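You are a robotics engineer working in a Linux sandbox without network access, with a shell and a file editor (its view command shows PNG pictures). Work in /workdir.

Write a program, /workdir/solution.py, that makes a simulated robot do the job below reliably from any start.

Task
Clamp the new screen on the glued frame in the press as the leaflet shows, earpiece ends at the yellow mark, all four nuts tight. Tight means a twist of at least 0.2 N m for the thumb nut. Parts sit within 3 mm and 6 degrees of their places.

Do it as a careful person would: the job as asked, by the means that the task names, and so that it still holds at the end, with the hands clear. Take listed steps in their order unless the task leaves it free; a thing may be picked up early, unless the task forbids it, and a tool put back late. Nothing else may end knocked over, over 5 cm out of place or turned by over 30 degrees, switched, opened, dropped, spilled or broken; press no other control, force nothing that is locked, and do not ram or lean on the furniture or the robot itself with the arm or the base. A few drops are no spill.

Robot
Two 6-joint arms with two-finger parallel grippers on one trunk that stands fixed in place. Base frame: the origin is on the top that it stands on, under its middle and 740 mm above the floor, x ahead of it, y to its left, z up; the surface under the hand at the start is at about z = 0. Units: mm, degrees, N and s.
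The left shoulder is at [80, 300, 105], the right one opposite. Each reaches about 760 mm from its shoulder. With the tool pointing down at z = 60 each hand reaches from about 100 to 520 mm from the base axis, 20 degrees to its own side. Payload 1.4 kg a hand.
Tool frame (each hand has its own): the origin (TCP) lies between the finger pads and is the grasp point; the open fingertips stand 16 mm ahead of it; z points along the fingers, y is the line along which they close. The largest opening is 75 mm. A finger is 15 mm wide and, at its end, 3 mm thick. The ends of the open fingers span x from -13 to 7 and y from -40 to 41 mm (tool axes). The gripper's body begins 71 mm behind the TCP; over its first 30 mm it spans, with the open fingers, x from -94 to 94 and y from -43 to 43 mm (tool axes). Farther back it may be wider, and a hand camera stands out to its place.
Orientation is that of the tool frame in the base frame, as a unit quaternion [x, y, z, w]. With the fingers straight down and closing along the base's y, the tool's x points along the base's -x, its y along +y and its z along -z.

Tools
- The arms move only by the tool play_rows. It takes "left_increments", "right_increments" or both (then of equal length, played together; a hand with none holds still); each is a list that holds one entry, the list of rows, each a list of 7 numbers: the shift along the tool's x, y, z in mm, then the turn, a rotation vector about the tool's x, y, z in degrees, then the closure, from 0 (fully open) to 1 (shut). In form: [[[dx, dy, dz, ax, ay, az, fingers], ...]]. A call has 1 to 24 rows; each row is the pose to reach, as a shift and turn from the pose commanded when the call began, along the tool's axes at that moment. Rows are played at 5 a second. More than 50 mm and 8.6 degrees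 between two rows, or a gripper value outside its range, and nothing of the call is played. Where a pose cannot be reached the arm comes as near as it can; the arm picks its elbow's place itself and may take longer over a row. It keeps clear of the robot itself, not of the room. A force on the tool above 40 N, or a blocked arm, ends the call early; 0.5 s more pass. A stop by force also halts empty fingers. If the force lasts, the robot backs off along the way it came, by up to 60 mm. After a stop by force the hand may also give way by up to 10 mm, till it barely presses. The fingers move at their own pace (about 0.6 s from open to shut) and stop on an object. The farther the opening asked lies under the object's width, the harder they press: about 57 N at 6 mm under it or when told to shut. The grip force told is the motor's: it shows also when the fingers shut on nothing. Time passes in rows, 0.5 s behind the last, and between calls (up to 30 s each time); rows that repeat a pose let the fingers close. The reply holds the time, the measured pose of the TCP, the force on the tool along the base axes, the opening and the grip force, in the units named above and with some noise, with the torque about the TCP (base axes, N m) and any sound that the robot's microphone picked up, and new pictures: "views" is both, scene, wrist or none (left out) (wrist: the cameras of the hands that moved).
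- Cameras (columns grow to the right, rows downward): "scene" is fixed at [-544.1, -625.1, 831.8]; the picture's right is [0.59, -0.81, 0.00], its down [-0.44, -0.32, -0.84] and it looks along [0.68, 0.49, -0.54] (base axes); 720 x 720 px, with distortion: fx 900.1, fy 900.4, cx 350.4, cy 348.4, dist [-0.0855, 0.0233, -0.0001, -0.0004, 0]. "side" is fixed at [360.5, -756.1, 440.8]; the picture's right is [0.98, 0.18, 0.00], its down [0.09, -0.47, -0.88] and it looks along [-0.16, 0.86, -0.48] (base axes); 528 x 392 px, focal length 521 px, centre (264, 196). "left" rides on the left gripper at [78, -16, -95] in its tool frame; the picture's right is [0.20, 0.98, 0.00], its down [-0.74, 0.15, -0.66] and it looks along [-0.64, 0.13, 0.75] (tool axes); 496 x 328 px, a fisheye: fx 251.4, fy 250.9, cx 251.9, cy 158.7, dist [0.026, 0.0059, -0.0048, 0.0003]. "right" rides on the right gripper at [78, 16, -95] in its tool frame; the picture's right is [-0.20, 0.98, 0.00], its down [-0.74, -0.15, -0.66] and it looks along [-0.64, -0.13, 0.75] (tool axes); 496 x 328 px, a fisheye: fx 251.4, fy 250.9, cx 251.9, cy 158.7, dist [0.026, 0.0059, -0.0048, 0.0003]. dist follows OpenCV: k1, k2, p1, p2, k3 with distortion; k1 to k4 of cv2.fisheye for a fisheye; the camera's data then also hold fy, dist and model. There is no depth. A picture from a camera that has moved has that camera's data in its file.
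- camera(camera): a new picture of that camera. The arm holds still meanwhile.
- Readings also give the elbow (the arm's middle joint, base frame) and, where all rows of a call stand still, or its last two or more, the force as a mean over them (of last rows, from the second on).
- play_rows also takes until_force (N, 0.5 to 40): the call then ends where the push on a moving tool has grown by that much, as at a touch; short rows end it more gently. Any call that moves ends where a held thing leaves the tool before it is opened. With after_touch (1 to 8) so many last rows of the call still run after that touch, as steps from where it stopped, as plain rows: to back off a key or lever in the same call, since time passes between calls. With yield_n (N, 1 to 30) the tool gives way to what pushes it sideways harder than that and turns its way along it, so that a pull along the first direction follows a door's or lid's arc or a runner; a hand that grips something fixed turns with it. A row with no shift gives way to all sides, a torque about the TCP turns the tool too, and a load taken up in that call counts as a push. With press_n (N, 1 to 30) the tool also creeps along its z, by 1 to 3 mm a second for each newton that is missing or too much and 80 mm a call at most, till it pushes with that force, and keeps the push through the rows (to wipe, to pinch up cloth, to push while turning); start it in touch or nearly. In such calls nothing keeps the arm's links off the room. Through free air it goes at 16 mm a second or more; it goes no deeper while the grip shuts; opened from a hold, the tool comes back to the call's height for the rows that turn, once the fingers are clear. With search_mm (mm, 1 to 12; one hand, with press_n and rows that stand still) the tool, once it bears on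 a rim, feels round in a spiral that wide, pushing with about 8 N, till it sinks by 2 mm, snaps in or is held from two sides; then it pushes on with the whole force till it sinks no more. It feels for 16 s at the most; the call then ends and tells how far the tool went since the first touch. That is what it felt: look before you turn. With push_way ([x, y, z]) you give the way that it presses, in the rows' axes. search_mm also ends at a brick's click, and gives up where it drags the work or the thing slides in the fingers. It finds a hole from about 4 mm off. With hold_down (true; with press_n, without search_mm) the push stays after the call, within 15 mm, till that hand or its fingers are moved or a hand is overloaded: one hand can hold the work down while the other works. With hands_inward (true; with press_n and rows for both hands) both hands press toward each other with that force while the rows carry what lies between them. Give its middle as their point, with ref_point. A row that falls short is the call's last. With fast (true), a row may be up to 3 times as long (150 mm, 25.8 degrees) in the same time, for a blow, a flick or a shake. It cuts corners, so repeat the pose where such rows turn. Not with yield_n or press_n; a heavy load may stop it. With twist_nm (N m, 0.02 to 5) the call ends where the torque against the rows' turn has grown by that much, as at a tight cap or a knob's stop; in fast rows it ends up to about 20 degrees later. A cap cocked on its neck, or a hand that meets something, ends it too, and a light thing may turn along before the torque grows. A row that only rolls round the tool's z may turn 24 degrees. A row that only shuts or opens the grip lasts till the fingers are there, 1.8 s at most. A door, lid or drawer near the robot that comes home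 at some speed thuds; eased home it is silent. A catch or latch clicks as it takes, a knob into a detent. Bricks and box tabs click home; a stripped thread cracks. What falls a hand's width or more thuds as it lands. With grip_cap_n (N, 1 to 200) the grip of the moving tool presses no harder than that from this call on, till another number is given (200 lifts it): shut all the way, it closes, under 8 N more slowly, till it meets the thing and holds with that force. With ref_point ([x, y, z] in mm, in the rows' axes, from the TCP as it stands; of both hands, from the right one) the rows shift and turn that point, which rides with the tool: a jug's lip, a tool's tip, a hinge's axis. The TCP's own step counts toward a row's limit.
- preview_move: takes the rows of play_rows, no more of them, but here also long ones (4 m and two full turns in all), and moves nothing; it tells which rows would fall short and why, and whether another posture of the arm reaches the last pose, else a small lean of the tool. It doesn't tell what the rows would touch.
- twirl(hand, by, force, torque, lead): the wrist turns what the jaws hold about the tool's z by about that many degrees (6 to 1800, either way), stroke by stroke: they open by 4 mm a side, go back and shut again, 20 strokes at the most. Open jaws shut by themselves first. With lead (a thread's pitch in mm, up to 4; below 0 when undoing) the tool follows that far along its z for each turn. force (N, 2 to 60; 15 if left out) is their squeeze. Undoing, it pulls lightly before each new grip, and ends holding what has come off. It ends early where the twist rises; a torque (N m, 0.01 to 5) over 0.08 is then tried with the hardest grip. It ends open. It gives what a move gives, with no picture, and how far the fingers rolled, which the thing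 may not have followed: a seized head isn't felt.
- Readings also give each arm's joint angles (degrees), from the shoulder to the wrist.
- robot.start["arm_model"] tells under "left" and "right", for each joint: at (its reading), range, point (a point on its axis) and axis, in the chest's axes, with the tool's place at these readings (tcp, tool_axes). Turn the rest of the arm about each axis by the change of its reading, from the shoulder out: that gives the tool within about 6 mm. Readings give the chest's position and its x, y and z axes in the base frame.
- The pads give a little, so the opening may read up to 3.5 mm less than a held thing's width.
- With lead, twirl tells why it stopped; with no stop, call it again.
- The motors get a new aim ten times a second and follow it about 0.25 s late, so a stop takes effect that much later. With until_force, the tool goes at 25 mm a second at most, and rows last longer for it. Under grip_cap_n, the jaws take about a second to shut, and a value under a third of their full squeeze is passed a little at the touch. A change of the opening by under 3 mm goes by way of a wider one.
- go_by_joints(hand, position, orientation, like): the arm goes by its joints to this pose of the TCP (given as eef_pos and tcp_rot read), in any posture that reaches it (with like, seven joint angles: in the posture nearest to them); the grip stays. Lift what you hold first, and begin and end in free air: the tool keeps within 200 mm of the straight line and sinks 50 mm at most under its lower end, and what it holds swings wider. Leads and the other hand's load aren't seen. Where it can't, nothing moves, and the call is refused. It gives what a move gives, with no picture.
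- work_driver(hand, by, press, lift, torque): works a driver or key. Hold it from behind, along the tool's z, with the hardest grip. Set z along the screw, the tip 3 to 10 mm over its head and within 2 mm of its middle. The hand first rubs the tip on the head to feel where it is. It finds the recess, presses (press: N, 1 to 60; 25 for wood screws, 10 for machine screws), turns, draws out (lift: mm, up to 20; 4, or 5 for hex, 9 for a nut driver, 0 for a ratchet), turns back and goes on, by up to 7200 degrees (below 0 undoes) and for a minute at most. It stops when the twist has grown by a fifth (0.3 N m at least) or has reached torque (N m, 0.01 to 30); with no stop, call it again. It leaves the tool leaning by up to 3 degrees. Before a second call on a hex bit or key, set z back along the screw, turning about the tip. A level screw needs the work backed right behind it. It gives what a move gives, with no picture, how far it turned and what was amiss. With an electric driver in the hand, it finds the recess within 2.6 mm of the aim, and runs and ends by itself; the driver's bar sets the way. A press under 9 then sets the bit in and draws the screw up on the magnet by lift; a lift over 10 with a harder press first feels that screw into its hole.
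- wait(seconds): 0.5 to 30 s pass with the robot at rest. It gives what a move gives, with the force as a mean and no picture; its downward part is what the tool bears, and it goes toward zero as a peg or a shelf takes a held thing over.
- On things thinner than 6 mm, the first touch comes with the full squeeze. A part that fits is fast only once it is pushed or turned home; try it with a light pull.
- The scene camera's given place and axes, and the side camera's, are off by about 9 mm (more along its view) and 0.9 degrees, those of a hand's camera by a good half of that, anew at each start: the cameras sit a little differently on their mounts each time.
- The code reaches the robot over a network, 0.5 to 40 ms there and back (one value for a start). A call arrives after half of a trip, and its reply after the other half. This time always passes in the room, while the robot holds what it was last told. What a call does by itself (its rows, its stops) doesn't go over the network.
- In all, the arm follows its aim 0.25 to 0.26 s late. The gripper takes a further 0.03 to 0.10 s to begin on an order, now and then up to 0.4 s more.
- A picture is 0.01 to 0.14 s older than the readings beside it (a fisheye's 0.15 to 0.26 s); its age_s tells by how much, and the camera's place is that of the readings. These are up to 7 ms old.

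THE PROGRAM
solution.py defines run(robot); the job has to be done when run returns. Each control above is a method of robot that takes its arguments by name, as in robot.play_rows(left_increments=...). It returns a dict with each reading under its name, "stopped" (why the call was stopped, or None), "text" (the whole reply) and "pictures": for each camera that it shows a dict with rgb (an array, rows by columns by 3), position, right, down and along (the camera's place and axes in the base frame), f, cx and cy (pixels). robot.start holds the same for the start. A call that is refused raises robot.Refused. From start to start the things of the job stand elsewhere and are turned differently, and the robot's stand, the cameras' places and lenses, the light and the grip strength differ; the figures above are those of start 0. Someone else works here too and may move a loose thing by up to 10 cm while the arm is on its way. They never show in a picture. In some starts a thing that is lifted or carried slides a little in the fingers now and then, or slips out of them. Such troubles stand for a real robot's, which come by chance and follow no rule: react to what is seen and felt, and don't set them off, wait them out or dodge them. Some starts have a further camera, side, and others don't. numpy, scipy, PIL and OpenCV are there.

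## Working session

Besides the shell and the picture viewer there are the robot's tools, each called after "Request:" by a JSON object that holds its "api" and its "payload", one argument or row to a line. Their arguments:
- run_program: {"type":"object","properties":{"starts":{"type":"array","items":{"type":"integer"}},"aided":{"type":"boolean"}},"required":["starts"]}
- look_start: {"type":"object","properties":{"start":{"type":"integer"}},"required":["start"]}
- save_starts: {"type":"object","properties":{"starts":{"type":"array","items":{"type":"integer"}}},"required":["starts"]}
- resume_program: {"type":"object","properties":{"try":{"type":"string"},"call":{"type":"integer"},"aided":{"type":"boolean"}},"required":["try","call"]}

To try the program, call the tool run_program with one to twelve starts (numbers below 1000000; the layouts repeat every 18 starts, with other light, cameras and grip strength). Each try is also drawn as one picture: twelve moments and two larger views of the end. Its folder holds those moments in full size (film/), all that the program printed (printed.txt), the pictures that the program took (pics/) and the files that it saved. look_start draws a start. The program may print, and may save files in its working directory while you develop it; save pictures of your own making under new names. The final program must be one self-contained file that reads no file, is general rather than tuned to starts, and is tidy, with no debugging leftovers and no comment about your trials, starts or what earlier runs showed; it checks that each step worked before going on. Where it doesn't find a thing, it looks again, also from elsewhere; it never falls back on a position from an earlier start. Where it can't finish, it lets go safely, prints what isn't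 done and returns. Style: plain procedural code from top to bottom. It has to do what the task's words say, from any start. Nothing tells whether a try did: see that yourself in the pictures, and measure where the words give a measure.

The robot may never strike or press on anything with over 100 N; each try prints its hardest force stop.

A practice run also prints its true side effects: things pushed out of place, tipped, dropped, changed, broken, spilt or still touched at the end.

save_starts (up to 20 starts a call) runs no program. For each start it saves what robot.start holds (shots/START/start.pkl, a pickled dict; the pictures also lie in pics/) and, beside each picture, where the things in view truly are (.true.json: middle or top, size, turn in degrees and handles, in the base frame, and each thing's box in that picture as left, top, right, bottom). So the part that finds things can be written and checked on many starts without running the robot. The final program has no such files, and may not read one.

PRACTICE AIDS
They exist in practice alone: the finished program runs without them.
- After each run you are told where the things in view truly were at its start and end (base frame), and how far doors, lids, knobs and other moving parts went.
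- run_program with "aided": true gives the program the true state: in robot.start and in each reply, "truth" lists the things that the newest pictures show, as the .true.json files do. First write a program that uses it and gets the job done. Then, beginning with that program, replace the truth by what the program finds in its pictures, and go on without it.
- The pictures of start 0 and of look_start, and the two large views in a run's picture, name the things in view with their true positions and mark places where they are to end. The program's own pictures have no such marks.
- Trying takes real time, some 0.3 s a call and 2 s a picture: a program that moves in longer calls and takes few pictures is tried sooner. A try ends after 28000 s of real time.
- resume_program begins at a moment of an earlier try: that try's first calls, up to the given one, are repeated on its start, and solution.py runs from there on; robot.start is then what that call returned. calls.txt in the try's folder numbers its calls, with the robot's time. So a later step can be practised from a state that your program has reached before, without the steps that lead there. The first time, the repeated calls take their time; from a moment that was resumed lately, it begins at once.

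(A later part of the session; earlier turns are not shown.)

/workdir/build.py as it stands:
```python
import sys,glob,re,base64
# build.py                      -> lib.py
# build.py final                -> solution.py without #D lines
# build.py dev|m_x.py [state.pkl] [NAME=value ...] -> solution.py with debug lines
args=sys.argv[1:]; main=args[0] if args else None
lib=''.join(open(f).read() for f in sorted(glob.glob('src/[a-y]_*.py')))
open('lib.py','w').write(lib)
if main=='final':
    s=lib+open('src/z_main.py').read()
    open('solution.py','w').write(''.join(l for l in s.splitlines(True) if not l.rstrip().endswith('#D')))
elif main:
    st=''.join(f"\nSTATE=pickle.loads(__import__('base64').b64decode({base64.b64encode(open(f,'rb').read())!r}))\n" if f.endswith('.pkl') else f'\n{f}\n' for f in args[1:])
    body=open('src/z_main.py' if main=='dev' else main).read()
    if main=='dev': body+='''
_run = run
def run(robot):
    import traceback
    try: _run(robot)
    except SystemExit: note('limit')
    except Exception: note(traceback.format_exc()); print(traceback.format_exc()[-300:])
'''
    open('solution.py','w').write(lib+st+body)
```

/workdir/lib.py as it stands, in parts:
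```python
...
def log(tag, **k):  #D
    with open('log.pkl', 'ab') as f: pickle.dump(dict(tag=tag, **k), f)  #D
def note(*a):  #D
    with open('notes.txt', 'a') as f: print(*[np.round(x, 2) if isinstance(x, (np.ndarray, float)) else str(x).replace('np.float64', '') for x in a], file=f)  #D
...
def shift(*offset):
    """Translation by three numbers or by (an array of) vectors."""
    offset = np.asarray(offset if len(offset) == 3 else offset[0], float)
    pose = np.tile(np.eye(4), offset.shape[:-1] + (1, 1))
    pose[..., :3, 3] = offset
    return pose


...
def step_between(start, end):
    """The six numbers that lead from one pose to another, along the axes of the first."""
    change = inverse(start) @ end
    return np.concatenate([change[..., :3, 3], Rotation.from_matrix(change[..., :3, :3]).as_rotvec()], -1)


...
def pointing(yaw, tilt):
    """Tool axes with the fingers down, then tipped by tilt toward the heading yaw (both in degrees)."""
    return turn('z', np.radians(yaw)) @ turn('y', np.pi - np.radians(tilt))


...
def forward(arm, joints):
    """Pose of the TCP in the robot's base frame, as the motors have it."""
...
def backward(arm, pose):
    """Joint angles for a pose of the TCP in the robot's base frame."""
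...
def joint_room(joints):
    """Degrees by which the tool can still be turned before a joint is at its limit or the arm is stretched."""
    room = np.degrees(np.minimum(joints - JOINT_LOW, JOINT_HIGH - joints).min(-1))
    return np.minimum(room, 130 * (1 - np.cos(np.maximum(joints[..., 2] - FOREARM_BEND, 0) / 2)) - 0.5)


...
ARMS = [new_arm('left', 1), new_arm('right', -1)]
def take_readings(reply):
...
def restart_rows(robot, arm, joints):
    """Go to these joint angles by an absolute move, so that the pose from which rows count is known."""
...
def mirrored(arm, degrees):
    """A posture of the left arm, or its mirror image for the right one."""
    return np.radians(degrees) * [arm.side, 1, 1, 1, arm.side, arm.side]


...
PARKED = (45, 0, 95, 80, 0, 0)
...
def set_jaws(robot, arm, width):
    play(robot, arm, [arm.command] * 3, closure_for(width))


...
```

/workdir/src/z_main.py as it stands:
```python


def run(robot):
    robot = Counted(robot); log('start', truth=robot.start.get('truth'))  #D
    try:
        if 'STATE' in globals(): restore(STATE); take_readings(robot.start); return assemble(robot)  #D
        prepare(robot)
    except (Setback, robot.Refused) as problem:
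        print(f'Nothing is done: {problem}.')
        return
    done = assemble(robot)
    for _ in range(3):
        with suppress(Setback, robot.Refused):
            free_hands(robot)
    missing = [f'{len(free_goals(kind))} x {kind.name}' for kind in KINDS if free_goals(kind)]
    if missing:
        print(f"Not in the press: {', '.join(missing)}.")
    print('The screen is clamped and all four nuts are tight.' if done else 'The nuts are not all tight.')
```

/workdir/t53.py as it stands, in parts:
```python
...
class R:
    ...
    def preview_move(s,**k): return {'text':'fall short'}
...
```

```bash
cd /workdir; python summ.py 018_start5 | cut -c1-330
```

```text
## 018_start5
c54 t94 | stop peg left [-14.2 -139.2 30] 1.0 D 1.1 cf g10.5 tilt14 >[0,68.5,36],0.0 p2 h-0.0 s0.9/1.0
c78 t148 | stop peg right [-67.4 -441.0 22] 1.0 D 1.3 cf g10.7 tilt14 >[0,-68.5,36],0.7 p1 h-0.1 s0.9/1.0
c101 t186 | stop peg left [40.1 -136.4 30] 1.0 D 2.4 cf g10.5 tilt21 >[35.5,52,36],0.9 p1 h0.0 s0.9/1.0
c128 t236 | stop peg right [52.2 -327.5 30] 1.0 D 2.8 cf g11.0 tilt10 >[-35.5,-52,36],1.5 p1 h-0.6 s0.9/1.0
c153 t282 | stop peg right [95.8 -347.1 30] 1.0 D 2.9 cf g10.5 tilt28 >[35.5,-52,36],1.4 p1 h-0.6 s0.9/1.0
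c174 t317 | stop peg left [82.2 -213.8 30] 1.0 D 3.7 cf g10.5 tilt40 >[-35.5,52,36],0.7 p1 h0.2 s0.9/1.0
c201 t368 | bed pad left [91.6 205.3 18] 1.0 D 1.9 cf g56.5 tilt14 >[0,0,27],2.9 p1 h0.4 s0.8/1.0
c225 t415 | glued frame left [0.0 205.8 18.5] 1.0 D 1.5 cf g57.1 tilt14 >[0,0,33.5],2.9 p1 h2.0 h1.5 s0.8/0.9
c247 t450 | new screen left [-90.3 204.7 17] 1.0 D 3.4 cf g56.8 tilt7 >[0,0,37],2.9 p1 h4.3 h4.3 p1 h4.5 h4.5 p1 h4.6 h4.5 p1 h4.5 h4.4 p1 h4.5 h4.4 p1 h4.5 h4.5 p1 h4.8 h4.8 p1 h9.6 h9.2 p1 h4.8 h4.6 p1 h4.7 h4.5 p1 h4.1 h3.5 p1 h4.4 h4.2 p1 h4.2 h3.6 p1 h4.5 h4.4 p1 h4.6 h4.5 p1 h4.1 h3.6 p1 h4.0 h3.5 p1 h4.2 h3.8 p1 h4.2 h3.8
c404 t809 | pressure plate left [-152.3 -50.3 12.5] 0.9 D 2.0 cf g57.4 tilt14 >[0,0,45],0.2 p1 h0.9 s0.9/1.0
c426 t843 | clamp bar left [-146.5 317.6 11.8] 0.9 D 0.8 cf g18.0 tilt17 >[0,38,56],0.1 p1 h7.2 h6.9 s0.7/1.0
c449 t883 | clamp bar left [98.5 -26.2 13] 1.0 D 2.7 cf g16.8 tilt28 >[0,-38,56],0.2 p1 h-0.4 s0.7/1.0
c471 t922 | spacer left [-176.5 -169.2 4.5] 1.0 D 0.7 cf g14.1 tilt7 >[-52,38,65.5],0.0 p1 h6.4 h6.2 s0.8/0.8
c494 t962 | spacer left [-238.1 -257.0 4.5] 1.0 D 1.1 cf g14.7 tilt7 >[-52,-38,65.5],0.1 p1 h-1.9 s0.8/0.6
c517 t1007 | spacer right [-171.8 -417.0 4.5] 1.0 D 2.6 cf g13.6 tilt35 >[52,-38,65.5],1.0 p1 h-1.8 s0.8/0.8
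c543 t1053 | spacer left [-165.7 -366.7 4.5] 1.0 D 3.3 cf g14.5 tilt40 >[52,38,65.5],1.0 p1 h1.0 s0.6/0.7
c569 t1105 | thumb nut left [-221.3 -212 10] 1.0 D 0.8 cf g24.8 tilt7 >[-52,38,80],0.0 p1 | threaded 152.0 83.7 0.2 [-1.6 3.2 -6.7] 24.8 s0.8/0.9
c591 t1144 | thumb nut left [-119.1 -234.1 18] 1.0 D 1.4 cf g24.0 tilt21 >[-52,-38,80],0.1 p1 | threaded 156.0 84.3 0.3 [-1.8 2.5 -5.3] 24.0 s0.8/0.9
c613 t1182 | thumb nut left [-212.7 -307.0 10] 1.0 D 2.1 cf g24.6 tilt28 >[52,38,80],0.3 p1 | threaded 156.0 84.2 0.5 [-1.8 0.7 -3.2] 24.8 s0.7/0.9
c637 t1225 | thumb nut left [-32.9 -259.0 18] 1.0 D 3.2 cf g24.4 tilt28 >[52,-38,80],0.9 p20 >[52,-38,80],1.1 p1 | threaded 124.0 84.5 0.3 [-2 2.2 -3.5] 24.3 s0.7/0.8
c695 t1337 | nut left [52 38] 0.4 2.9 168.0 15.0 | nut left [-52 -38] 0.4 2.9 232.0 8.0 | nut left [52 -38] 0.3 2.9 144.0 22.0 | nut left [-52 38] 0.4 2.9 224.0 15.0 | round [R, R, R, R] [2.9 2.9 2.9 2.9]
c870 t1712 | nut left [52 38] 2.9 3.7 168.0 15.0 | nut left [-52 -38] 2.9 3.7 232.0 8.0 | nut left [52 -38] 2.9 3.7 144.0 22.0 | nut left [-52 38] 2.9 3.7 224.0 15.0 | round [R, R, R, R] [3.7 3.7 3.7 3.7]
c945 t1861 | nut left [52 38] 3.7 4.5 168.0 15.0 | nut left [-52 -38] 3.7 4.5 232.0 8.0 | nut left [52 -38] 3.7 4.5 144.0 22.0 | nut left [-52 38] 3.7 4.5 224.0 15.0 | round [R, R, R, R] [4.5 4.5 4.5 4.5]
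c1019 t2002 | limit
```

```bash
cd /workdir && for s in 0 2 3 7; do python summ.py 018_start$s | sed -e 's/stop peg/peg/; s/ 1.0 D / D/; s/\[[-0-9. ]*\] \([0-9.]* s\)/\1/g' | grep -v "peg .* D.* cf g[0-9.]* tilt[0-9]* >[^ ]* p[1-6] h[-0-9.]* s[^ ]*$" | cut -c1-300; done
```

```text
## 018_start0
c167 t302 | peg right [128.9 -309.8 30] D8.7 cf g10.5 tilt44 >[35.5,52,36],5.6 SLID >[35.5,52,36],inf | set down 1.4 [-190 -80 22] 1.0 cf
c192 t350 | peg right [-169.2 -78.5 5.5] 0.0 R 18.3 cf g10.4 tilt35 | set down 6.7 [-190 -80 6] 0.0 cf
c212 t394 | peg left [-190.0 -79.4 5.6] 0.0 D 4.7 cf
c219 t411 | peg left [-192.5 -76.2 5.0] -0.0 R 16.2 cf g10.3 tilt51 | set down 1.9 [-190 0 22] 1.0 cf
c262 t504 | bed pad left [92.6 204.9 18] D1.8 cf g56.9 tilt14 >[0,0,27],2.8 p1 h1.5 s0.8/1.0
c285 t541 | glued frame left [0.0 205.0 18.5] D1.4 cf g57.2 tilt14 >[0,0,33.5],2.8 p1 h1.5 s0.9/0.9
c307 t576 | new screen left [-90.6 204.8 17] D3.4 cf g56.9 tilt7 >[0,0,37],2.8 p1 h4.1 h3.5 p1 h4.0 h3.5 p1 h3.7 h3.3 s0.9/0.9
c339 t637 | pressure plate right [88.6 -214.6 14] D4.2 cf g57.8 tilt28 SLID >[0,0,45],2.8 p1 h-0.9 s0.8/1.0
c366 t686 | clamp bar left [-110.3 294.8 13] D0.6 cf g17.1 tilt7 >[0,38,56],0.0 p1 h6.0 h-0.8 s0.7/1.0
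c391 t730 | clamp bar left [-82.5 356.5 13] D0.8 cf g16.8 tilt7 >[0,-38,56],0.2 p1 h6.9 h-0.8 s0.7/1.0
c415 t773 | spacer right [-116.9 -386.4 10.7] 0.8 D 1.3 cf cf g14.6 tilt21 >[-52,-38,65.5],0.4 p1 h-1.2 s0.9/0.6
c443 t822 | spacer right [7.3 -386.1 10.8] 0.7 D 2.2 cf g14.8 tilt13 SLID >[-52,38,65.5],3.4 p1 h12.1 h12.0 p1 h12.1 h12.0 p1 h12.3 h12.2 p1 h12.7 h12.3 p1 h12.2 h3.3 s0.7/0.5
c483 t911 | spacer right [-121.6 -328.5 12.5] D2.5 cf g14.3 tilt35 SLID >[52,-38,65.5],0.8 p3 h0.1 s0.7/0.6
c506 t952 | spacer right [91.5 -333.5 12.5] D4.4 cf g14.3 tilt40 >[52,38,65.5],2.0 p1 h-2.0 s0.8/0.5
c527 t987 | thumb nut left [-116.0 -122.6 18] D0.6 cf g24.8 tilt7 >[-52,38,80],0.0 p1 | threaded 156.0 83.1 0.4 24.8 s0.8/0.9
c553 t1039 | thumb nut left [-203.8 -245.5 11.5] 0.7 D 1.2 cf cf g24.1 tilt7 >[-52,-38,80],0.0 p1 | threaded 156.0 83.0 0.1 24.1 s0.8/0.9
c579 t1086 | thumb nut left [-29.2 -194.9 18] D1.6 cf g24.3 tilt21 >[52,38,80],0.2 p5 | threaded 156.0 83.6 0.5 24.3 s0.7/1.0
c607 t1141 | thumb nut left [-217.1 -353.3 10] D2.9 cf | preview ould fall short: row 2 (row 2: the arm would meet the other arm; short by 4.0 mm and 0.0 degrees; no c
c611 t1147 | thumb nut left [-220.3 -354.4 10] D2.6 | preview ould fall short: row 5 (row 5: the arm would meet the other arm; short by 8.0 mm and 0.0 degrees; no c | preview ould fall short: row 5 (row 5: the arm would meet the other arm; short by 8.0 mm and 0.0 degrees; no c | preview ould fall sh
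c617 t1147 | thumb nut left [-220.3 -354.4 10] D2.6 | preview ould fall short: row 5 (row 5: the arm would meet the other arm; short by 21.0 mm and 0.0 degrees; no  | preview ould fall short: row 5 (row 5: the arm would meet the other arm; short by 22.0 mm and 0.0 degrees; no  | preview ould fall sh
c627 t1147 | thumb nut left [-220.3 -354.4 10] D2.8 | preview ould fall short: row 7 (row 7: the arm would meet the other arm; short by 14.0 mm and 0.0 degrees; no  | preview ould fall short: row 7 (row 7: the arm would meet the other arm; short by 15.0 mm and 0.0 degrees; no  | preview ould fall sh
c632 t1147 | thumb nut left [-220.3 -354.4 10] D2.9 | preview ould fall short: row 6, 7 (row 6: the arm would meet the other arm; short by 11.0 mm and 0.0 degrees;  | preview ould fall short: row 6, 7 (row 6: the arm would meet the other arm; short by 13.0 mm and 0.0 degrees;  | preview ould fall sh
c642 t1147 | thumb nut left [-220.3 -354.4 10] D3.1 | preview ould fall short: row 5 (row 5: the arm would meet the other arm; short by 6.0 mm and 0.0 degrees; no c | preview ould fall short: row 5 (row 5: the arm would meet the other arm; short by 6.0 mm and 0.0 degrees; no c | preview ould fall sh
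c659 t1170 s0.0/0.0
c708 t1263 | thumb nut left [-217.4 -354.1 10] D3.1 | preview ould fall short: row 17, 18, 19, 20 (row 17: the arm would meet the other arm; short by 4.0 mm and 0.0 | preview ould fall short: row 17, 18, 19, 20 (row 17: the arm would meet the other arm; short by 11.0 mm and 1. | preview ould fall sh
c711 t1263 | thumb nut left [-217.4 -354.1 10] D3.3 | preview ould fall short: row 19, 20 (row 19: the arm would meet the other arm; short by 14.0 mm and 0.0 degree | preview ould fall short: row 19, 20 (row 19: the arm would meet the other arm; short by 16.0 mm and 0.0 degree | preview ould fall sh
c716 t1263 | thumb nut left [-217.4 -354.1 10] D3.4 | preview ould fall short: row 19, 20 (row 19: the arm would meet the other arm; short by 22.0 mm and 0.0 degree | preview ould fall short: row 18, 19, 20 (row 18: the arm would meet the other arm; short by 22.0 mm and 0.0 de | preview ould fall sh
c726 t1263 | thumb nut left [-217.4 -354.1 10] D3.4 | preview ould fall short: row 19, 20 (row 19: the arm would meet the other arm; short by 22.0 mm and 0.0 degree | preview ould fall short: row 19, 20 (row 19: the arm would meet the other arm; short by 23.0 mm and 0.0 degree | preview ould fall sh
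c731 t1263 | thumb nut left [-217.4 -354.1 10] D3.4 | preview ould fall short: row 18, 19, 20 (row 18: the arm would meet the other arm; short by 8.0 mm and 0.0 deg | preview ould fall short: row 18, 19, 20 (row 18: the arm would meet the other arm; short by 9.0 mm and 0.0 deg | preview ould fall sh
c735 t1263 | thumb nut left [-217.4 -354.1 10] D3.4 | preview ould fall short: row 18, 19 (row 18: the arm would meet the other arm; short by 11.0 mm and 0.0 degree | preview ould fall short: row 18, 19 (row 18: the arm would meet the other arm; short by 11.0 mm and 0.0 degree | preview ould fall sh
c740 t1263 | thumb nut left [-217.4 -354.1 10] D3.4 | preview ould fall short: row 17, 18, 19, 20 (row 17: the arm would meet the other arm; short by 13.0 mm and 1. | preview ould fall short: row 17, 18, 19, 20 (row 17: the arm would meet the other arm; short by 19.0 mm and 2. | preview ould fall sh
c743 t1263 | thumb nut left [-217.4 -354.1 10] D3.4 cf g25.0 tilt40 >[52,-38,80],0.4 p20 >[52,-38,80],0.6 p20 >[52,-38,80],0.8 p14 | threaded 136.0 83.8 0.3 24.7 s0.7/0.9
c859 t1521 | nut left [52 38] 0.4 2.9 232.0 8.0 | nut left [-52 -38] 0.4 2.9 224.0 15.0 | nut left [52 -38] 0.3 2.9 160.0 15.0 | nut left [-52 38] 0.4 2.9 224.0 15.0 | round [R, R, R, R] [2.9 2.9 2.9 2.9]
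c1022 t1887 | nut left [52 38] 2.9 3.7 232.0 8.0 | nut left [-52 -38] 2.9 3.7 224.0 15.0 | nut left [52 -38] 2.9 3.7 160.0 15.0 | nut left [-52 38] 2.9 3.7 224.0 15.0 | round [R, R, R, R] [3.7 3.7 3.7 3.7]
c1098 t2038 | limit
## 018_start2
c195 t355 | bed pad left [92.9 205.3 18] D1.9 cf g56.7 tilt14 >[0,0,27],0.9 p1 h0.6 s0.8/1.0
c220 t404 | glued frame left [0.1 205.3 18.5] D1.5 cf g57.0 tilt14 >[0,0,33.5],2.9 p1 h3.2 h2.6 s0.8/0.9
c244 t443 | new screen left [-90.2 205.1 17] D3.5 cf g56.7 tilt7 >[0,0,37],2.9 p1 h4.5 h4.2 p1 h4.4 h3.4 s0.9/0.9
c271 t491 | pressure plate right [89.2 -214.9 14] D4.4 cf g57.7 tilt28 >[0,0,45],1.8 p1 h-1.5 s0.8/1.0
c296 t534 | clamp bar left [-212.5 -45.3 5] D0.7 cf g17.0 tilt7 >[0,38,56],0.1 p1 h6.4 h0.7 s0.7/1.0
c323 t588 | clamp bar left [0.5 355.8 13] D1.0 cf g17.2 tilt14 >[0,-38,56],0.3 p1 h-0.8 s0.7/1.0
c344 t623 | spacer right [-145 -145.3 8.2] -0.0 D 7.8 cf g13.8 tilt48 >[-52,38,65.5],5.7 SLID p1 h1.8 h1.6 s0.9/0.9
c371 t679 | spacer left [-166.6 -185.5 4.5] D0.9 cf g14.6 tilt7 >[-52,-38,65.5],0.1 p1 h-2.4 s0.9/0.7
c398 t731 | spacer right [-124.6 -319.8 12.5] D2.5 cf g14.8 tilt35 >[52,-38,65.5],0.8 p1 h0.0 s0.8/0.6
c422 t773 cf | spacer right [219.5 -246.0 4.5] D5.4 cf g14.1 tilt44 >[52,38,65.5],1.1 p1 h7.5 h0.6 s0.2/0.1 | SETBACK the spacer does not sit in its place
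c451 t828 s0.1/0.3
c500 t918 | spacer left [78.4 91.7 12.5] D2.8 cf g14.6 tilt14 >[52,38,65.5],0.3 p1 h-0.1 s0.8/0.8
c521 t955 | thumb nut left [-98.2 -154.3 18] D0.8 cf g24.6 tilt7 >[-52,38,80],0.0 p1 | threaded 148.0 83.4 0.3 24.6 s0.8/0.9
c544 t994 | thumb nut left [-79.5 -203.7 18] D1.3 cf g24.0 tilt14 >[-52,-38,80],0.1 p1 | threaded 156.0 83.8 0.6 24.1 s0.8/0.9
c566 t1033 | thumb nut left [-192.8 -306.7 10] D2.2 cf g24.2 tilt28 STOP stopped in row 5 (left hand): the held thing left the tool [] | SETBACK the left arm did not get through: stopped in row 5 (left hand): the held thing left the tool; the comm
c575 t1048 s0.0/0.0 s0.0/0.0
c624 t1140 | thumb nut left [-192.1 -305.3 10] D2.2 cf g24.2 tilt28 >[52,38,80],0.3 p6 | threaded 156.0 84.2 0.3 24.3 s0.6/0.9
c657 t1210 | thumb nut left [-205.5 -402.3 10] D4.3 cf g24.4 tilt44 >[52,-38,80],0.7 SLID p1 | threaded 148.0 84.0 0.3 24.4 s0.7/0.9
c683 t1256 | nut left [52 38] 0.4 2.9 172.0 15.0 | nut left [-52 -38] 0.4 2.9 220.0 15.0 | nut left [52 -38] 0.4 2.9 144.0 22.0 | nut left [-52 38] 0.4 2.9 224.0 15.0 | round [R, R, R, R] [2.8 2.8 2.8 2.9]
c850 t1620 | nut left [52 38] 2.8 3.6 172.0 15.0 | nut left [-52 -38] 2.8 3.6 220.0 15.0 | nut left [52 -38] 2.8 3.6 144.0 22.0 | nut left [-52 38] 2.9 3.6 224.0 15.0 | round [R, R, R, R] [3.6 3.6 3.6 3.5]
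c918 t1753 | nut left [52 38] 3.6 4.3 172.0 15.0 | nut left [-52 -38] 3.6 4.3 220.0 15.0 | nut left [52 -38] 3.6 4.3 144.0 22.0 | nut left [-52 38] 3.5 4.3 224.0 15.0 | round [R, R, R, R] [4.3 4.3 4.3 4.3]
c993 t1899 | nut left [52 38] 4.3 5.1 172.0 15.0 | nut left [-52 -38] 4.3 5.1 220.0 15.0 | nut left [52 -38] 4.3 5.1 144.0 22.0 | nut left [-52 38] 4.3 5.1 224.0 15.0 | round [R, R, R, R] [5.1 5.1 5.1 5.1]
c1068 t2042 | limit
## 018_start3
c193 t341 | bed pad left [90.7 205.6 18] D1.5 cf g56.6 tilt14 >[0,0,27],0.7 p1 h0.3 s0.8/1.0
c215 t380 | glued frame left [-0.0 205.2 18.5] D1.3 cf g57.0 tilt14 >[0,0,33.5],2.7 p1 h0.5 s0.9/0.9
c236 t412 | new screen left [-91.2 204.6 17] D3.2 cf g56.7 tilt7 >[0,0,37],2.7 p1 h3.6 h3.5 p1 h3.8 h3.5 p1 h3.5 h3.5 p1 h3.6 h3.4 s0.9/0.9
c270 t478 | pressure plate right [109.8 -378.9 14.0] D3.4 cf g57.7 tilt21 >[0,0,45],1.4 p1 h1.5 s0.8/1.0
c296 t523 | clamp bar left [0.1 355.5 13] D0.5 cf g17.2 tilt7 >[0,38,56],0.0 p1 h6.5 h6.2 s0.7/1.0
c321 t567 | clamp bar left [0.1 305.1 13] D0.6 cf g16.7 tilt7 >[0,-38,56],0.0 p1 h6.6 h6.4 s0.7/1.0
c343 t603 | spacer right [-105.6 -246.5 12.5] D1.0 cf g13.7 tilt14 >[-52,-38,65.5],0.3 p1 h6.5 h-1.6 s0.8/0.6
c367 t645 | spacer left [113.1 -62.6 12.5] D1.2 cf g14.3 tilt21 >[-52,38,65.5],0.0 p1 h1.5 s0.8/0.8
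c393 t689 | spacer right [1.4 -399.9 4.5] D1.9 cf g14.8 tilt28 >[52,-38,65.5],0.7 p1 h0.7 s0.9/0.5
c416 t729 | spacer right [202.4 -294.2 4.5] D3.5 cf g14.6 tilt35 >[52,38,65.5],1.5 p1 h0.7 s0.8/0.5
c439 t768 | thumb nut left [-78.1 -203.2 18] D0.9 cf g24.4 tilt7 | SETBACK the thumb nut has slipped from the fingers
c451 t794 s0.0/0.0 s0.0/0.0 s0.0/0.0 s0.0/0.0
c500 t883 | thumb nut left [-75.6 -203.4 18] D0.9 cf g24.4 tilt7 >[-52,-38,80],0.0 p1 | threaded 160.0 83.4 0.2 24.4 s0.7/0.9
c524 t931 | thumb nut left [-170.6 -263.4 10] D1.0 cf g24.5 tilt14 >[-52,38,80],0.0 p1 | threaded 156.0 83.4 0.8 24.5 s0.8/0.9
c546 t970 | thumb nut left [-144.6 -136.8 11.9] 0.7 D 1.3 cf cf cf g24.1 tilt45 >[52,38,80],0.1 p1 | threaded 212.0 82.7 0.1 24.1 s0.8/0.9
c578 t1035 | thumb nut right [-68.6 -410.3 10] D3.1 cf g24.6 tilt35 >[52,-38,80],1.4 p1 | threaded 120.0 83.8 0.5 24.6 s0.8/0.8
c603 t1082 | nut left [52 38] 0.5 2.9 220.0 15.0 | nut left [-52 -38] 0.4 2.9 224.0 15.0 | nut left [52 -38] 0.3 2.9 228.0 8.0 | nut left [-52 38] 0.4 2.9 236.0 8.0 | round [R, R, R, R] [2.9 2.9 2.8 2.9]
c759 t1430 | nut left [52 38] 2.9 3.6 220.0 15.0 | nut left [-52 -38] 2.9 3.6 224.0 15.0 | nut left [52 -38] 2.8 3.6 228.0 8.0 | nut left [-52 38] 2.9 3.6 236.0 8.0 | round [R, R, R, R] [3.6 3.6 3.6 3.6]
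c836 t1574 | nut left [52 38] 3.6 4.4 220.0 15.0 | nut left [-52 -38] 3.6 4.4 224.0 15.0 | nut left [52 -38] 3.6 4.4 228.0 8.0 | nut left [-52 38] 3.6 4.4 236.0 8.0 | round [R, R, R, R] [4.4 4.4 4.4 4.4]
c912 t1713 | nut left [52 38] 4.4 5.2 220.0 15.0 | nut left [-52 -38] 4.4 5.2 224.0 15.0 | nut left [52 -38] 4.4 5.2 228.0 8.0 | nut left [-52 38] 4.4 5.2 236.0 8.0 | round [R, R, R, R] [5.2 5.2 5.2 5.2]
c988 t1853 | nut left [52 38] 5.2 6.0 220.0 15.0 STOP stopped in row 8 (left hand): the torque grew by the amount asked [] | nut left [-52 -38] 5.2 6.0 224.0 15.0 STOP stopped in row 6 (left hand): the torque grew by the amount asked [] | nut left [52 -38] 5.2 6.0 228.0 8.0 | nut left [-52 38] 5.2 6
c1087 t2002 | limit
## 018_start7
c76 t142 | peg right [-2.0 -340.9 42] D1.6 cf g10.1 tilt7 SLID >[-35.5,-52,36],1.0 p2 h1.2 s0.9/1.0
c192 t345 | bed pad left [92.1 205.5 18] D1.9 cf g57.0 tilt14 >[0,0,27],2.9 p1 h1.1 s0.8/1.0
c217 t389 | glued frame left [0.2 205.3 18.5] D1.5 cf g57.1 tilt14 >[0,0,33.5],2.9 p1 h1.8 h1.5 s0.7/0.9
c240 t426 | new screen left [-90.6 205.0 17] D3.5 cf g56.8 tilt7 >[0,0,37],2.9 p1 h4.8 h4.4 p1 h4.8 h4.5 p1 h4.7 h4.5 p1 h4.6 h4.4 p1 h4.3 h3.6 p1 h4.4 h4.0 p1 h3.9 h3.3 s0.8/0.9
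c289 t526 | pressure plate right [89.4 -214.5 14] D3.4 cf g57.4 tilt21 >[0,0,45],1.4 p1 h-0.7 s0.8/1.0
c316 t572 | clamp bar left [44.5 318.3 13] D0.7 cf g17.2 tilt7 >[0,38,56],0.1 p1 h-0.6 s0.7/1.0
c340 t612 | clamp bar left [-197.3 211.8 5] D2.2 cf g16.9 tilt14 >[0,-38,56],0.3 p1 h-0.5 s0.7/1.0
c363 t650 | spacer left [-180.2 62.6 4.5] D0.5 cf g14.5 tilt7 >[-52,38,65.5],0.0 p4 h-2.3 s0.8/0.6
c388 t690 | spacer right [98.4 -342 12.5] D1.2 cf g14.8 tilt14 >[-52,-38,65.5],0.3 p1 h-1.6 s0.9/0.7
c412 t731 | spacer left [125.7 -26.3 12.5] D3.0 cf g14.6 tilt28 >[52,38,65.5],0.3 p1 h0.6 s0.8/0.6
c437 t773 | spacer right [-141.7 -340.4 10.3] 0.8 D 3.1 cf g14.2 tilt15 >[52,-38,65.5],1.1 p1 h-0.8 s0.9/0.9
c461 t815 | thumb nut right [-106.6 -228.6 18] D0.9 cf g24.7 tilt14 >[-52,-38,80],0.3 p6 | threaded 156.0 84.1 0.3 24.7 s0.7/1.0
c493 t878 | thumb nut left [-24.8 -186.3 18] D1.8 cf g24.6 tilt28 >[-52,38,80],0.0 p1 | threaded 152.0 84.0 0.6 24.5 s0.7/0.8
c521 t931 | thumb nut left [-177.2 -273.8 10] D2.2 cf g24.6 tilt28 >[52,38,80],0.3 p1 | threaded 148.0 84.1 0.6 24.6 s0.8/0.9
c543 t970 | thumb nut left [-217.2 -336.5 10] D3.8 | preview ould fall short: row 16, 17 (row 16: the arm would meet the other arm; short by 16.0 mm and 0.0 degree | preview ould fall short: row 16, 17 (row 16: the arm would meet the other arm; short by 18.0 mm and 0.0 degree | preview ould fall sho
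c553 t970 | thumb nut left [-217.2 -336.5 10] D3.8 | preview ould fall short: row 17 (row 17: the arm would meet the other arm; short by 8.0 mm and 0.0 degrees; no | preview ould fall short: row 17 (row 17: the arm would meet the other arm; short by 10.0 mm and 0.0 degrees; n | preview ould fall sho
c563 t970 | thumb nut left [-217.2 -336.5 10] D3.8 | preview ould fall short: row 15, 16, 17 (row 15: the arm would meet the other arm; short by 6.0 mm and 1.0 deg | preview ould fall short: row 15, 16, 17 (row 15: the arm would meet the other arm; short by 7.0 mm and 0.0 deg | preview ould fall sho
c568 t970 | thumb nut left [-217.2 -336.5 10] D3.8 | preview ould fall short: row 17 (row 17: the arm would meet the other arm; short by 10.0 mm and 0.0 degrees; n | preview ould fall short: row 17 (row 17: the arm would meet the other arm; short by 11.0 mm and 0.0 degrees; n | preview ould fall sho
c578 t970 | thumb nut left [-217.2 -336.5 10] D3.8 | preview ould fall short: row 14, 15, 16, 17 (row 14: the arm would meet the other arm; short by 11.0 mm and 2. | preview ould fall short: row 14, 15, 16, 17 (row 14: the arm would meet the other arm; short by 11.0 mm and 2. | preview ould fall sho
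c581 t970 | thumb nut left [-217.2 -336.5 10] D4.0 | preview ould fall short: row 16, 17 (row 16: the arm would meet the other arm; short by 6.0 mm and 0.0 degrees | preview ould fall short: row 16, 17 (row 16: the arm would meet the other arm; short by 6.0 mm and 0.0 degrees | preview ould fall sho
c586 t970 | thumb nut left [-217.2 -336.5 10] D4.0 | preview ould fall short: row 16, 17 (row 16: the arm would meet the other arm; short by 21.0 mm and 0.0 degree | preview ould fall short: row 16, 17 (row 16: the arm would meet the other arm; short by 23.0 mm and 0.0 degree | preview ould fall sho
c596 t970 | thumb nut left [-217.2 -336.5 10] D4.1 | preview ould fall short: row 17 (row 17: the arm would meet the other arm; short by 12.0 mm and 0.0 degrees; n | preview ould fall short: row 17 (row 17: the arm would meet the other arm; short by 13.0 mm and 0.0 degrees; n | preview ould fall sho
c606 t970 | thumb nut left [-217.2 -336.5 10] D4.2 | preview ould fall short: row 16, 17 (row 16: the arm would meet the other arm; short by 10.0 mm and 0.0 degree | preview ould fall short: row 16, 17 (row 16: the arm would meet the other arm; short by 11.0 mm and 0.0 degree | preview ould fall sho
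c616 t970 | thumb nut left [-217.2 -336.5 10] D4.2 | preview ould fall short: row 17 (row 17: the arm would meet the other arm; short by 5.0 mm and 0.0 degrees; no | preview ould fall short: row 17 (row 17: the arm would meet the other arm; short by 6.0 mm and 0.0 degrees; no | preview ould fall sho
c626 t970 | thumb nut left [-217.2 -336.5 10] D4.2 | preview ould fall short: row 15, 16, 17 (row 15: the arm would meet the other arm; short by 6.0 mm and 1.0 deg | preview ould fall short: row 15, 16, 17 (row 15: the arm would meet the other arm; short by 8.0 mm and 0.0 deg | preview ould fall sho
c631 t970 | thumb nut left [-217.2 -336.5 10] D4.2 cf | preview ould fall short: row 1, 2 (row 1: the arm would meet the other arm; short by 9.0 mm and 0.0 degrees; n
c635 t984 | thumb nut left [-218.1 -338.9 10] D3.9 | preview ould fall short: row 4, 5 (row 4: the arm would meet the other arm; short by 9.0 mm and 0.0 degrees; n | preview ould fall short: row 4, 5 (row 4: the arm would meet the other arm; short by 11.0 mm and 0.0 degrees;  | preview ould fall sho
c640 t984 | thumb nut left [-218.1 -338.9 10] D4.2 | preview ould fall short: row 6, 7, 8, 9, 10, 11 (row 6: the arm would meet the other arm; short by 1.0 mm and  | preview ould fall short: row 5, 6, 7, 8, 9, 10, 11 (row 5: the arm would meet the other arm; short by 1.0 mm a | preview ould fall sho
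c643 t984 | thumb nut left [-218.1 -338.9 10] D4.4 | preview ould fall short: row 4, 5, 6, 7, 8, 9 (row 4: the arm would meet the other arm; short by 2.0 mm and 9. | preview ould fall short: row 7, 8, 9 (row 7: the arm would meet the other arm; short by 23.0 mm and 2.0 degree | preview ould fall sho
c648 t984 | thumb nut left [-218.1 -338.9 10] D4.5 | preview ould fall short: row 7 (row 7: the arm would meet the other arm; short by 22.0 mm and 0.0 degrees; no  | preview ould fall short: row 6, 7 (row 6: the arm would meet the other arm; short by 3.0 mm and 0.0 degrees; n | preview ould fall sho
c653 t984 | thumb nut left [-218.1 -338.9 10] D4.7 | preview ould fall short: row 1, 2, 3, 4 (row 1: the arm would meet the other arm; short by 2.0 mm and 3.0 degr | preview ould fall short: row 1, 2, 3, 4 (row 1: the arm would meet the other arm; short by 13.0 mm and 3.0 deg | preview ould fall sho
c663 t984 | thumb nut left [-218.1 -338.9 10] D4.7 | preview ould fall short: row 6, 7, 8, 9, 10, 11, 12, 13 (row 6: the arm would meet the other arm; short by 1.0 | preview ould fall short: row 1, 2, 3, 4, 5, 6, 7, 8, 9, 10, 11, 12, 13 (row 1: the arm would meet the other ar
c665 t984 | thumb nut left [-218.1 -338.9 10] D4.9 | preview ould fall short: row 6, 7, 8, 9, 10, 11, 12, 13 (row 6: the arm would meet the other arm; short by 0.0 | preview ould fall short: row 6, 7, 8, 9, 10, 11, 12, 13 (row 6: the arm would meet the other arm; short by 1.0 | preview ould fall sho
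c668 t984 | thumb nut left [-218.1 -338.9 10] D5.0 | preview ould fall short: row 6, 7, 8, 9, 10, 11 (row 6: the arm would meet the other arm; short by 1.0 mm and  | preview ould fall short: row 6, 7, 8, 9, 10, 11 (row 6: the arm would meet the other arm; short by 1.0 mm and  | preview ould fall sho
c671 t984 | thumb nut left [-218.1 -338.9 10] D5.2 | preview ould fall short: row 2, 3, 4, 5, 6, 7 (row 2: the arm would meet the other arm; short by 1.0 mm and 4. | preview ould fall short: row 2, 3, 4, 5, 6, 7 (row 2: the arm would meet the other arm; short by 1.0 mm and 3. | preview ould fall sho
c676 t984 | thumb nut left [-218.1 -338.9 10] D5.2 | preview ould fall short: row 4 (row 4: the arm would meet the other arm; short by 22.0 mm and 0.0 degrees; no  | preview ould fall short: row 4 (row 4: the arm would meet the other arm; short by 21.0 mm and 0.0 degrees; no  | preview ould fall sho
c686 t984 | thumb nut left [-218.1 -338.9 10] D5.3 | preview ould fall short: row 5 (row 5: the arm would meet the other arm; short by 13.0 mm and 0.0 degrees; no  | preview ould fall short: row 5 (row 5: the arm would meet the other arm; short by 13.0 mm and 0.0 degrees; no  | preview ould fall sho
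c691 t984 | thumb nut left [-218.1 -338.9 10] D5.3 | preview ould fall short: row 4, 5 (row 4: the arm would meet the other arm; short by 18.0 mm and 0.0 degrees;  | preview ould fall short: row 4, 5 (row 4: the arm would meet the other arm; short by 20.0 mm and 0.0 degrees;  | preview ould fall sho
c701 t984 | thumb nut right [-218.1 -338.9 10] D5.3 cf g24.4 tilt20 >[52,-38,80],3.6 p1 | threaded 4.0 81.9 -0.1 24.7 s0.6/0.9
c728 t1040 | nut left [52 38] 0.4 2.9 232.0 8.0 | nut left [-52 -38] 0.4 2.9 224.0 15.0 | nut left [52 -38] 0.0 2.9 152.0 22.0 | nut left [-52 38] 0.4 2.9 224.0 15.0 | round [R, R, R, R] [2.9 2.9 2.9 2.9]
c900 t1418 | nut left [52 38] 2.9 3.7 232.0 8.0 | nut left [-52 -38] 2.9 3.7 224.0 15.0 | nut left [52 -38] 2.9 3.7 152.0 22.0 | nut left [-52 38] 2.9 3.7 224.0 15.0 | round [R, R, R, R] [3.7 3.7 3.7 3.7]
c976 t1565 | nut left [52 38] 3.7 4.5 232.0 8.0 | nut left [-52 -38] 3.7 4.5 224.0 15.0 | nut left [52 -38] 3.7 4.5 152.0 22.0 | nut left [-52 38] 3.7 4.5 224.0 15.0 | round [R, R, R, R] [4.5 4.5 4.5 4.5]
c1051 t1704 | nut left [52 38] 4.5 5.3 232.0 8.0 | nut left [-52 -38] 4.5 5.3 224.0 15.0 | nut left [52 -38] 4.5 5.3 152.0 22.0 | nut left [-52 38] 4.5 5.3 224.0 15.0 | round [R, R, R, R] [5.3 5.3 5.3 5.3]
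c1126 t1846 | nut left [52 38] 5.3 6.1 232.0 8.0 | nut left [-52 -38] 5.3 6.1 224.0 15.0 STOP stopped in row 22 (left hand): the torque grew by the amount asked [] STOP stopped in row 7 (left hand): the torque grew by the amount asked [] | nut left [52 -38] 5.3 6.1 152.0 22.0 STOP stopped in row 14 
c1233 t2007 | limit
```

```bash
cd /workdir && cat > summ.py <<'E'
import sys,re
# compact one-line-per-attempt summary of notes.txt; -v keeps more; -q drops uneventful lines
V='-v' in sys.argv; Q='-q' in sys.argv
for d in [a for a in sys.argv[1:] if a[0]!='-']:
    print('##',d); line=''; pokes=0; out=[]
    for l in list(open(f'runs/{d}/notes.txt'))+['== end 0 t 0']:
        l=re.sub(r'\s+',' ',l.strip()).replace('[ ','[').replace(' ]',']'); l=re.sub(r'(\.\d)\d+',r'\1',l); l=re.sub(r'\.(?=[ \]])','',l)
        if pokes and not l.startswith(('poke','held','bearings')): line+=f' p{pokes}'; pokes=0
        if l.startswith('=='):
            if line: out.append(line)
            line='c'+l.split()[2]+' t'+l.split()[4].split('.')[0]
        elif l.startswith('poke'): pokes+=1
        elif l.startswith('held'): line+=' SLID'*('SLID' in l)
        elif l.startswith(('travel','bearings','settle','screw')): pass
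        elif l.startswith('preview'):
            w=' !'+('body' if 'body' in l else 'other' if 'other arm' in l else (re.findall(r'joint \d',l)+[l[-40:]])[0])
            if not line.endswith(w): line+=w
        elif l.startswith('close fit'): line+=' cf'+(l[10:].replace('(','').replace(')','') if V or 'None' in l else '')
        elif l.startswith('grip'): w=l.split(); line+=f' g{w[1]} tilt{w[-3].split(".")[0]}'
        elif l.startswith('goal'): line+=' >'+l[5:].replace(' ',',')
        elif l.startswith('pushed'): line+=' h'+l.split()[1]
        elif l.startswith('threaded'): line+=' thr'+'/'.join(l.split()[1:4])
        elif l.startswith('sits'): w=l.split(); line+=' s'+(l[5:] if V else w[-3]+'/'+w[-1])
        elif l.startswith('stop:'): line+=' TW' if 'torque grew' in l else ' STOP '+l[6:].replace('; the commanded pose is now the measured one','')[:110]
        elif l.startswith('nut '): line+=' n'+l.split()[1][0]+(l[l.index('['):] if V else '')
        elif l.startswith('round'): line+=' '+l.replace('True','T').replace('False','-').replace(', ','')
        else: line+=' | '+re.sub(r'(?<=\d)\.\d(?=[ \d.-]*\])','',l[:110]).replace('True','D').replace('False','R').replace('stop peg','peg').replace('thumb nut','nut')
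    key=lambda l:re.sub(r'^c\d+ t\d+| [\d.]+(?= !)','',l); rep=0
    for i,l in enumerate(out):
        if i and '!' in l and ' g' not in l and key(l)[:24]==key(out[i-1])[:24] and ' g' not in out[i-1]: rep+=1; continue
        if rep: print('   ... x',rep); rep=0
        if Q and re.search(r' 1.0 D [0-4]\.\d cf g\S+ tilt\d+ >\S+ p[1-6] (h\S+ |h\S+ h\S+ |thr\S+ )s0.[5-9]/(1.0|0.[5-9])$',l): continue
        print(l[:300])
    if rep: print('   ... x',rep)
E
python summ.py -q 018_start{4,9,10,12,14,15,17}
```

```text
## 018_start4
c54 t94 | peg left [-166 -101 6] -0.0 R 14.8 cf g10.5 tilt28 | set down 2.7 [-80 -150 14] 0.0 cf
c75 t154 | peg left [-78 -149 13] 0.0 D 2.7 cf g10.4 tilt51 >[0,-68.5,36],0.7 p1 h-0.3 s0.9/1.0
c164 t308 | peg left [-274 -320 22] 1.0 D 1.7 cf !body
c168 t314 | peg left [-274 -319 22] 1.0 D 1.5 !body
   ... x 7
c192 t330 | peg left [-274 -321 22] 1.0 D 1.5 !body
   ... x 8
c220 t330 | peg left [-274 -321 22] 1.0 D 1.8 cf STOP None ["left hand out of reach, approached as far as the arm can: row 1 (row 1: the arm would meet the robot's  | SETBACK the left arm did not get through: out of reach
c228 t348 s0.1/0.0 s0.1/0.0
c277 t439 | peg left [-274 -320 22] 1.0 D 1.9 !body
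   ... x 8
c313 t439 | peg left [-274 -320 22] 1.0 D 2.0 cf STOP None ["left hand out of reach, approached as far as the arm can: row 2 (row 2: the arm would meet the robot's  | SETBACK the left arm did not get through: out of reach
## 018_start9
c54 t95 | peg left [-155 -50 6] -0.0 D 3.5 cf
c58 t115 | peg left [-157 -49 6] -0.1 R 13.8 cf g10.5 tilt44 | set down 2.6 [-100 0 14] 0.0 cf
c76 t165 | peg left [-97 0 13] -0.0 D 2.6 cf g10.6 tilt51 >[-35.5,-52,36],0.8 p1 h-0.6 s0.9/0.9
c99 t203 | peg left [-199 56 22] 1.0 D 0.5 cf g10.7 tilt7 >[0,68.5,36],0.0 p7 h-0.1 s0.9/1.0
c203 t389 | peg right [217 -246 22] 1.0 D 6.9 cf g10.7 tilt48 >[-35.5,52,36],inf | set down 1.7 [-100 0 30] 1.0 cf
c301 t565 | new screen left [-90 204 17] 1.0 D 3.4 cf g56.8 tilt7 >[0,0,37],2.8 p1 h4.7 h4.4 p1 h4.7 h4.5 p1 h4.8 h4.5 p1 h4.7 h4.8 p1 h4.7 h4.4 p1 h4.6 h4.5 p1 h4.2 h3.6 p1 h4.6 h4.2 p1 h4.3 h3.5 p1 h4.1 h3.5 p1 h4.6 h4.6 p1 h4.5 h4.4 p1 h4.4 h3.8 p1 h4.3 h3.8 p1 h4.8 h4.5 p1 h4.7 h4.3 p1 h4.7 h4.5
c684 t1420 | clamp bar left [-66 383 11] 0.9 D 3.2 cf g16.9 tilt29 >[0,-38,56],0.2 p1 h-0.8 s0.7/1.0
c752 t1531 | spacer right [112 -311 12] 1.0 D 2.8 cf g14.1 tilt35 >[52,-38,65.5],0.8 SLID p1 h6.6 h5.5 s0.6/0.3
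c777 t1576 | spacer right [141 -406 4] 1.0 D 4.5 cf g13.7 tilt40 >[52,38,65.5],2.0 p1 h-1.9 s0.8/0.3
c852 t1715 | nut left [-143 -295 13] 0.7 D 2.1 cf !other
c856 t1720 | nut left [-145 -296 11] 0.7 D 2.1 !other
c861 t1720 | nut left [-145 -296 11] 0.7 D 2.2 cf g24.7 tilt23 >[52,38,80],0.3 p1 thr160.0/83.9/0.5 s0.7/0.9
c910 t1809 nl nl nl nl round [----] [2.9 2.9 2.9 2.9]
c1073 t2176 | limit
## 018_start10
c242 t429 | new screen left [-90 205 17] 1.0 D 4.1 cf g56.8 tilt21 >[0,0,37],3.2 p1 h4.0 h3.6 p1 h4.0 h3.8 p1 h4.1 h3.7 p1 h3.9 h3.8 p1 h4.1 h3.8 p1 h3.3 h3.1 s0.9/0.8
c287 t519 | pressure plate right [146 -296 12] 0.9 R 14.1 cf
c294 t536 cf | SETBACK no pressure plate is within reach
c297 t545 s0.0/0.0
c345 t632 | pressure plate right [146 -297 11] 0.9 R 14.1 cf
c349 t646 cf | SETBACK no pressure plate is within reach
c352 t655 s0.0/0.0
c400 t741 | pressure plate right [147 -297 11] 0.9 R 14.1 cf
c404 t754 cf | SETBACK no pressure plate is within reach
c407 t764 s0.0/0.0
c455 t851 | pressure plate right [147 -297 11] 0.9 R 14.0 cf
c459 t863 cf | SETBACK no pressure plate is within reach
c462 t872 s0.0/0.0
c510 t961 | pressure plate right [147 -297 11] 0.9 R 14.0 cf
c514 t974 cf | SETBACK no pressure plate is within reach
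c517 t984 s0.0/0.0
c565 t1072 | pressure plate right [147 -297 11] 0.9 R 14.1 cf
c569 t1087 cf | SETBACK no pressure plate is within reach
c572 t1097 s0.0/0.0
c620 t1185 | pressure plate right [147 -297 11] 0.9 R 14.2 cf
c624 t1200 cf | SETBACK no pressure plate is within reach
## 018_start12
c171 t311 | peg right [68 -344 30] 1.0 D 5.1 cf g10.3 tilt35 >[-35.5,52,36],3.1 p1 h0.0 s0.9/1.0
c243 t439 | new screen left [-90 204 17] 1.0 D 3.4 cf g56.7 tilt7 >[0,0,37],2.8 p1 h4.4 h3.9 p1 h4.0 h3.4 s0.8/0.9
c344 t617 | spacer left [-265 -315 7] -0.0 R 9.1 !body
   ... x 4
c369 t617 | spacer right [-265 -315 7] -0.0 D 9.4 !body
c381 t649 | spacer left [-265 -315 7] -0.0 R 10.5 !body
   ... x 5
c408 t649 | spacer right [-265 -315 7] -0.0 D 11.4 !body
c418 t649 | spacer left [-265 -315 7] -0.0 R 11.6 !body
   ... x 9
c485 t649 | spacer left [-265 -315 7] -0.0 R 17.4 cf | SETBACK the spacer is not where it was
c489 t727 s0.2/0.3 s0.3/0.3 s0.2/0.4 s0.2/0.1
c587 t912 | spacer left [-267 -315 4] 1.0 D 1.7 !other !body
   ... x 25
c737 t985 | spacer left [-267 -315 4] 1.0 D 2.8 !other
   ... x 1
c753 t1005 | spacer left [-264 -314 4] 1.0 D 2.4 cf !body
c761 t1007 | spacer left [-262 -314 4] 1.0 D 2.4 cf !body
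c769 t1010 | spacer left [-261 -314 4] 1.0 D 2.6 !other
   ... x 6
c918 t1222 nl nl nl nl round [----] [2.9 2.8 2.9 2.8]
c1081 t1585 nl nl nl nl round [----] [3.6 3.6 3.6 3.6]
c1157 t1734 nl nl nl nl round [----] [4.4 4.4 4.4 4.4]
c1232 t1878 nl nl nl nl round [----] [5.2 5.2 5.2 5.2]
c1307 t2022 | limit
## 018_start14
c152 t284 | peg left [-233 -261 22] 1.0 D 2.4 !body
   ... x 29
## 018_start15
c149 t280 | peg right [14 -375 30] 1.0 D 1.8 cf cf g10.4 tilt14 >[35.5,-52,36],1.2 p4 h-1.1 s0.9/1.0
c273 t506 | pressure plate right [137 -288 13] 0.9 D 4.0 cf g57.4 tilt27 >[0,0,45],3.3 p1 h3.6 h3.3 s0.8/1.0 | SETBACK the pressure plate does not sit in its place
c300 t556 s0.8/0.8
c415 t759 | spacer left [-196 -199 4] 1.0 D 0.7 cf | SETBACK the spacer is not where it was
c418 t765 s0.3/0.3 s0.3/0.3 s0.4/0.1
c467 t856 | spacer right [-185 -296 8] -0.0 D 6.6 cf g14.3 tilt28 >[52,-38,65.5],0.6 p1 h-1.3 s0.7/0.5
c558 t1014 | nut left [-144 -78 11] 0.7 D 1.1 !body
c560 t1014 | nut left [-144 -78 11] 0.7 D 1.5 cf cf cf g24.5 tilt17 >[-52,38,80],0.0 p1 thr148.0/85.0/5.6 p1 thr148.0/83.5/0.6 s0.7/0.9
c598 t1099 | nut right [-191 -348 12] 0.7 D 2.9 cf g24.6 tilt20 >[52,-38,80],3.2 p1 thr4.0/82.2/-0.1 s0.6/0.9
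c624 t1145 | nut left [-145 -366 10] 1.0 D 6.9 cf cf
c634 t1169 | nut right [-143 -370 8] 0.7 R 18.0 !body
   ... x 28
## 018_start17
c169 t312 | peg right [-205 -272 22] 1.0 D 5.6 !body
   ... x 1
c187 t325 | peg right [-204 -271 22] 1.0 D 6.2 !body
   ... x 1
c207 t325 | peg right [-204 -271 22] 1.0 D 8.7 cf g10.8 tilt27 >[35.5,52,36],3.5 p1 h-0.5 s0.9/1.0
c229 t359 | bed pad left [92 204 18] 1.0 D 2.0 cf g56.9 tilt14 >[0,0,27],1.1 p1 h13.7 h10.6 p1 h10.7 h10.0 p1 h10.4 h9.9 p1 h8.0 h5.1 p1 h10.1 h9.9 SLID p1 h0.3 s0.8/1.0
c300 t503 | new screen left [-90 205 17] 1.0 D 3.7 cf g56.8 tilt14 >[0,0,37],3.1 p1 h3.8 h3.5 p1 h3.7 h3.3 s0.9/1.0
c556 t947 | nut right [-55 -297 19] 0.7 D 1.2 cf cf g24.7 tilt14 >[52,38,80],0.3 p1 thr148.0/82.8/1.0 s0.8/0.9
c582 t992 nr nr nr nr round [----] [2.9 2.9 2.9 2.9]
c739 t1355 nr nr nr nr round [----] [3.7 3.7 3.7 3.7]
c816 t1506 nr nr nr nr round [----] [4.5 4.5 4.5 4.5]
c892 t1653 nr nr nr nr round [----] [5.3 5.3 5.3 5.3]
c968 t1795 nr nr nr TW nr TW round [-np.T_np.T_np.T_] [6.1 5.9 6.0 5.8]
c1046 t1938 | limit
```

```bash
cd /workdir && cat > m_exp.py <<'E'


def run(robot):
    take_readings(robot.start); arm = ARMS[0]
    rng = np.random.default_rng(int(robot.start['pictures']['scene']['rgb'].astype(int).sum()))
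    restart_rows(robot, ARMS[1], mirrored(ARMS[1], PARKED))
    restart_rows(robot, arm, mirrored(arm, (-20, 5, 90, 65, 0, 0)))
    for opening in (32, 75):
        set_jaws(robot, arm, opening); n = 0
        while n < (800 if opening == 32 else 200):
            which = rng.choice(3, p=[.4, .25, .35]) if opening == 32 else 0
            c = np.array([(60, 300), (-45, 0), (60, -300)][which], float)
            az = np.radians(rng.uniform(*[(-110, 110), (-80, 80), (-20, 110)][which])); d = np.array([np.cos(az), np.sin(az), 0])
            z, R = rng.uniform(10, 90), pointing(rng.uniform(-180, 180), rng.uniform(-34, 50))
            if which == 1: d, c = np.array([1., 0, 0]), np.array([-45, rng.uniform(-260, 120)])
            poses = shift(np.append(c, z) + np.outer(np.arange(250, 20, -10), d)) @ R
            ok = joint_room(backward(arm, poses)) > 1
            ok &= np.abs(forward(arm, backward(arm, poses)) - poses).max((1, 2)) < 0.1
            if ok.sum() < 6: continue
            first = np.argmax(ok); last = first + np.argmin(np.append(ok[first:], False)); poses = poses[first:last]
            if len(poses) < 6 or np.linalg.norm(poses[-1, :2, 3] - c) > 130: continue
            st = step_between(forward(arm, arm.command), poses); n += 1
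            try:
                r = robot.preview_move(left_increments=[np.column_stack([st[:, :3], np.degrees(st[:, 3:]), np.full(len(st), arm.closure)]).tolist()])
                log('preview', poses=poses, which=which, d=d, text=r['text'], opening=opening)
            except robot.Refused as e: note('refused', e)
E
python build.py m_exp.py
```

```text
(no output)
```

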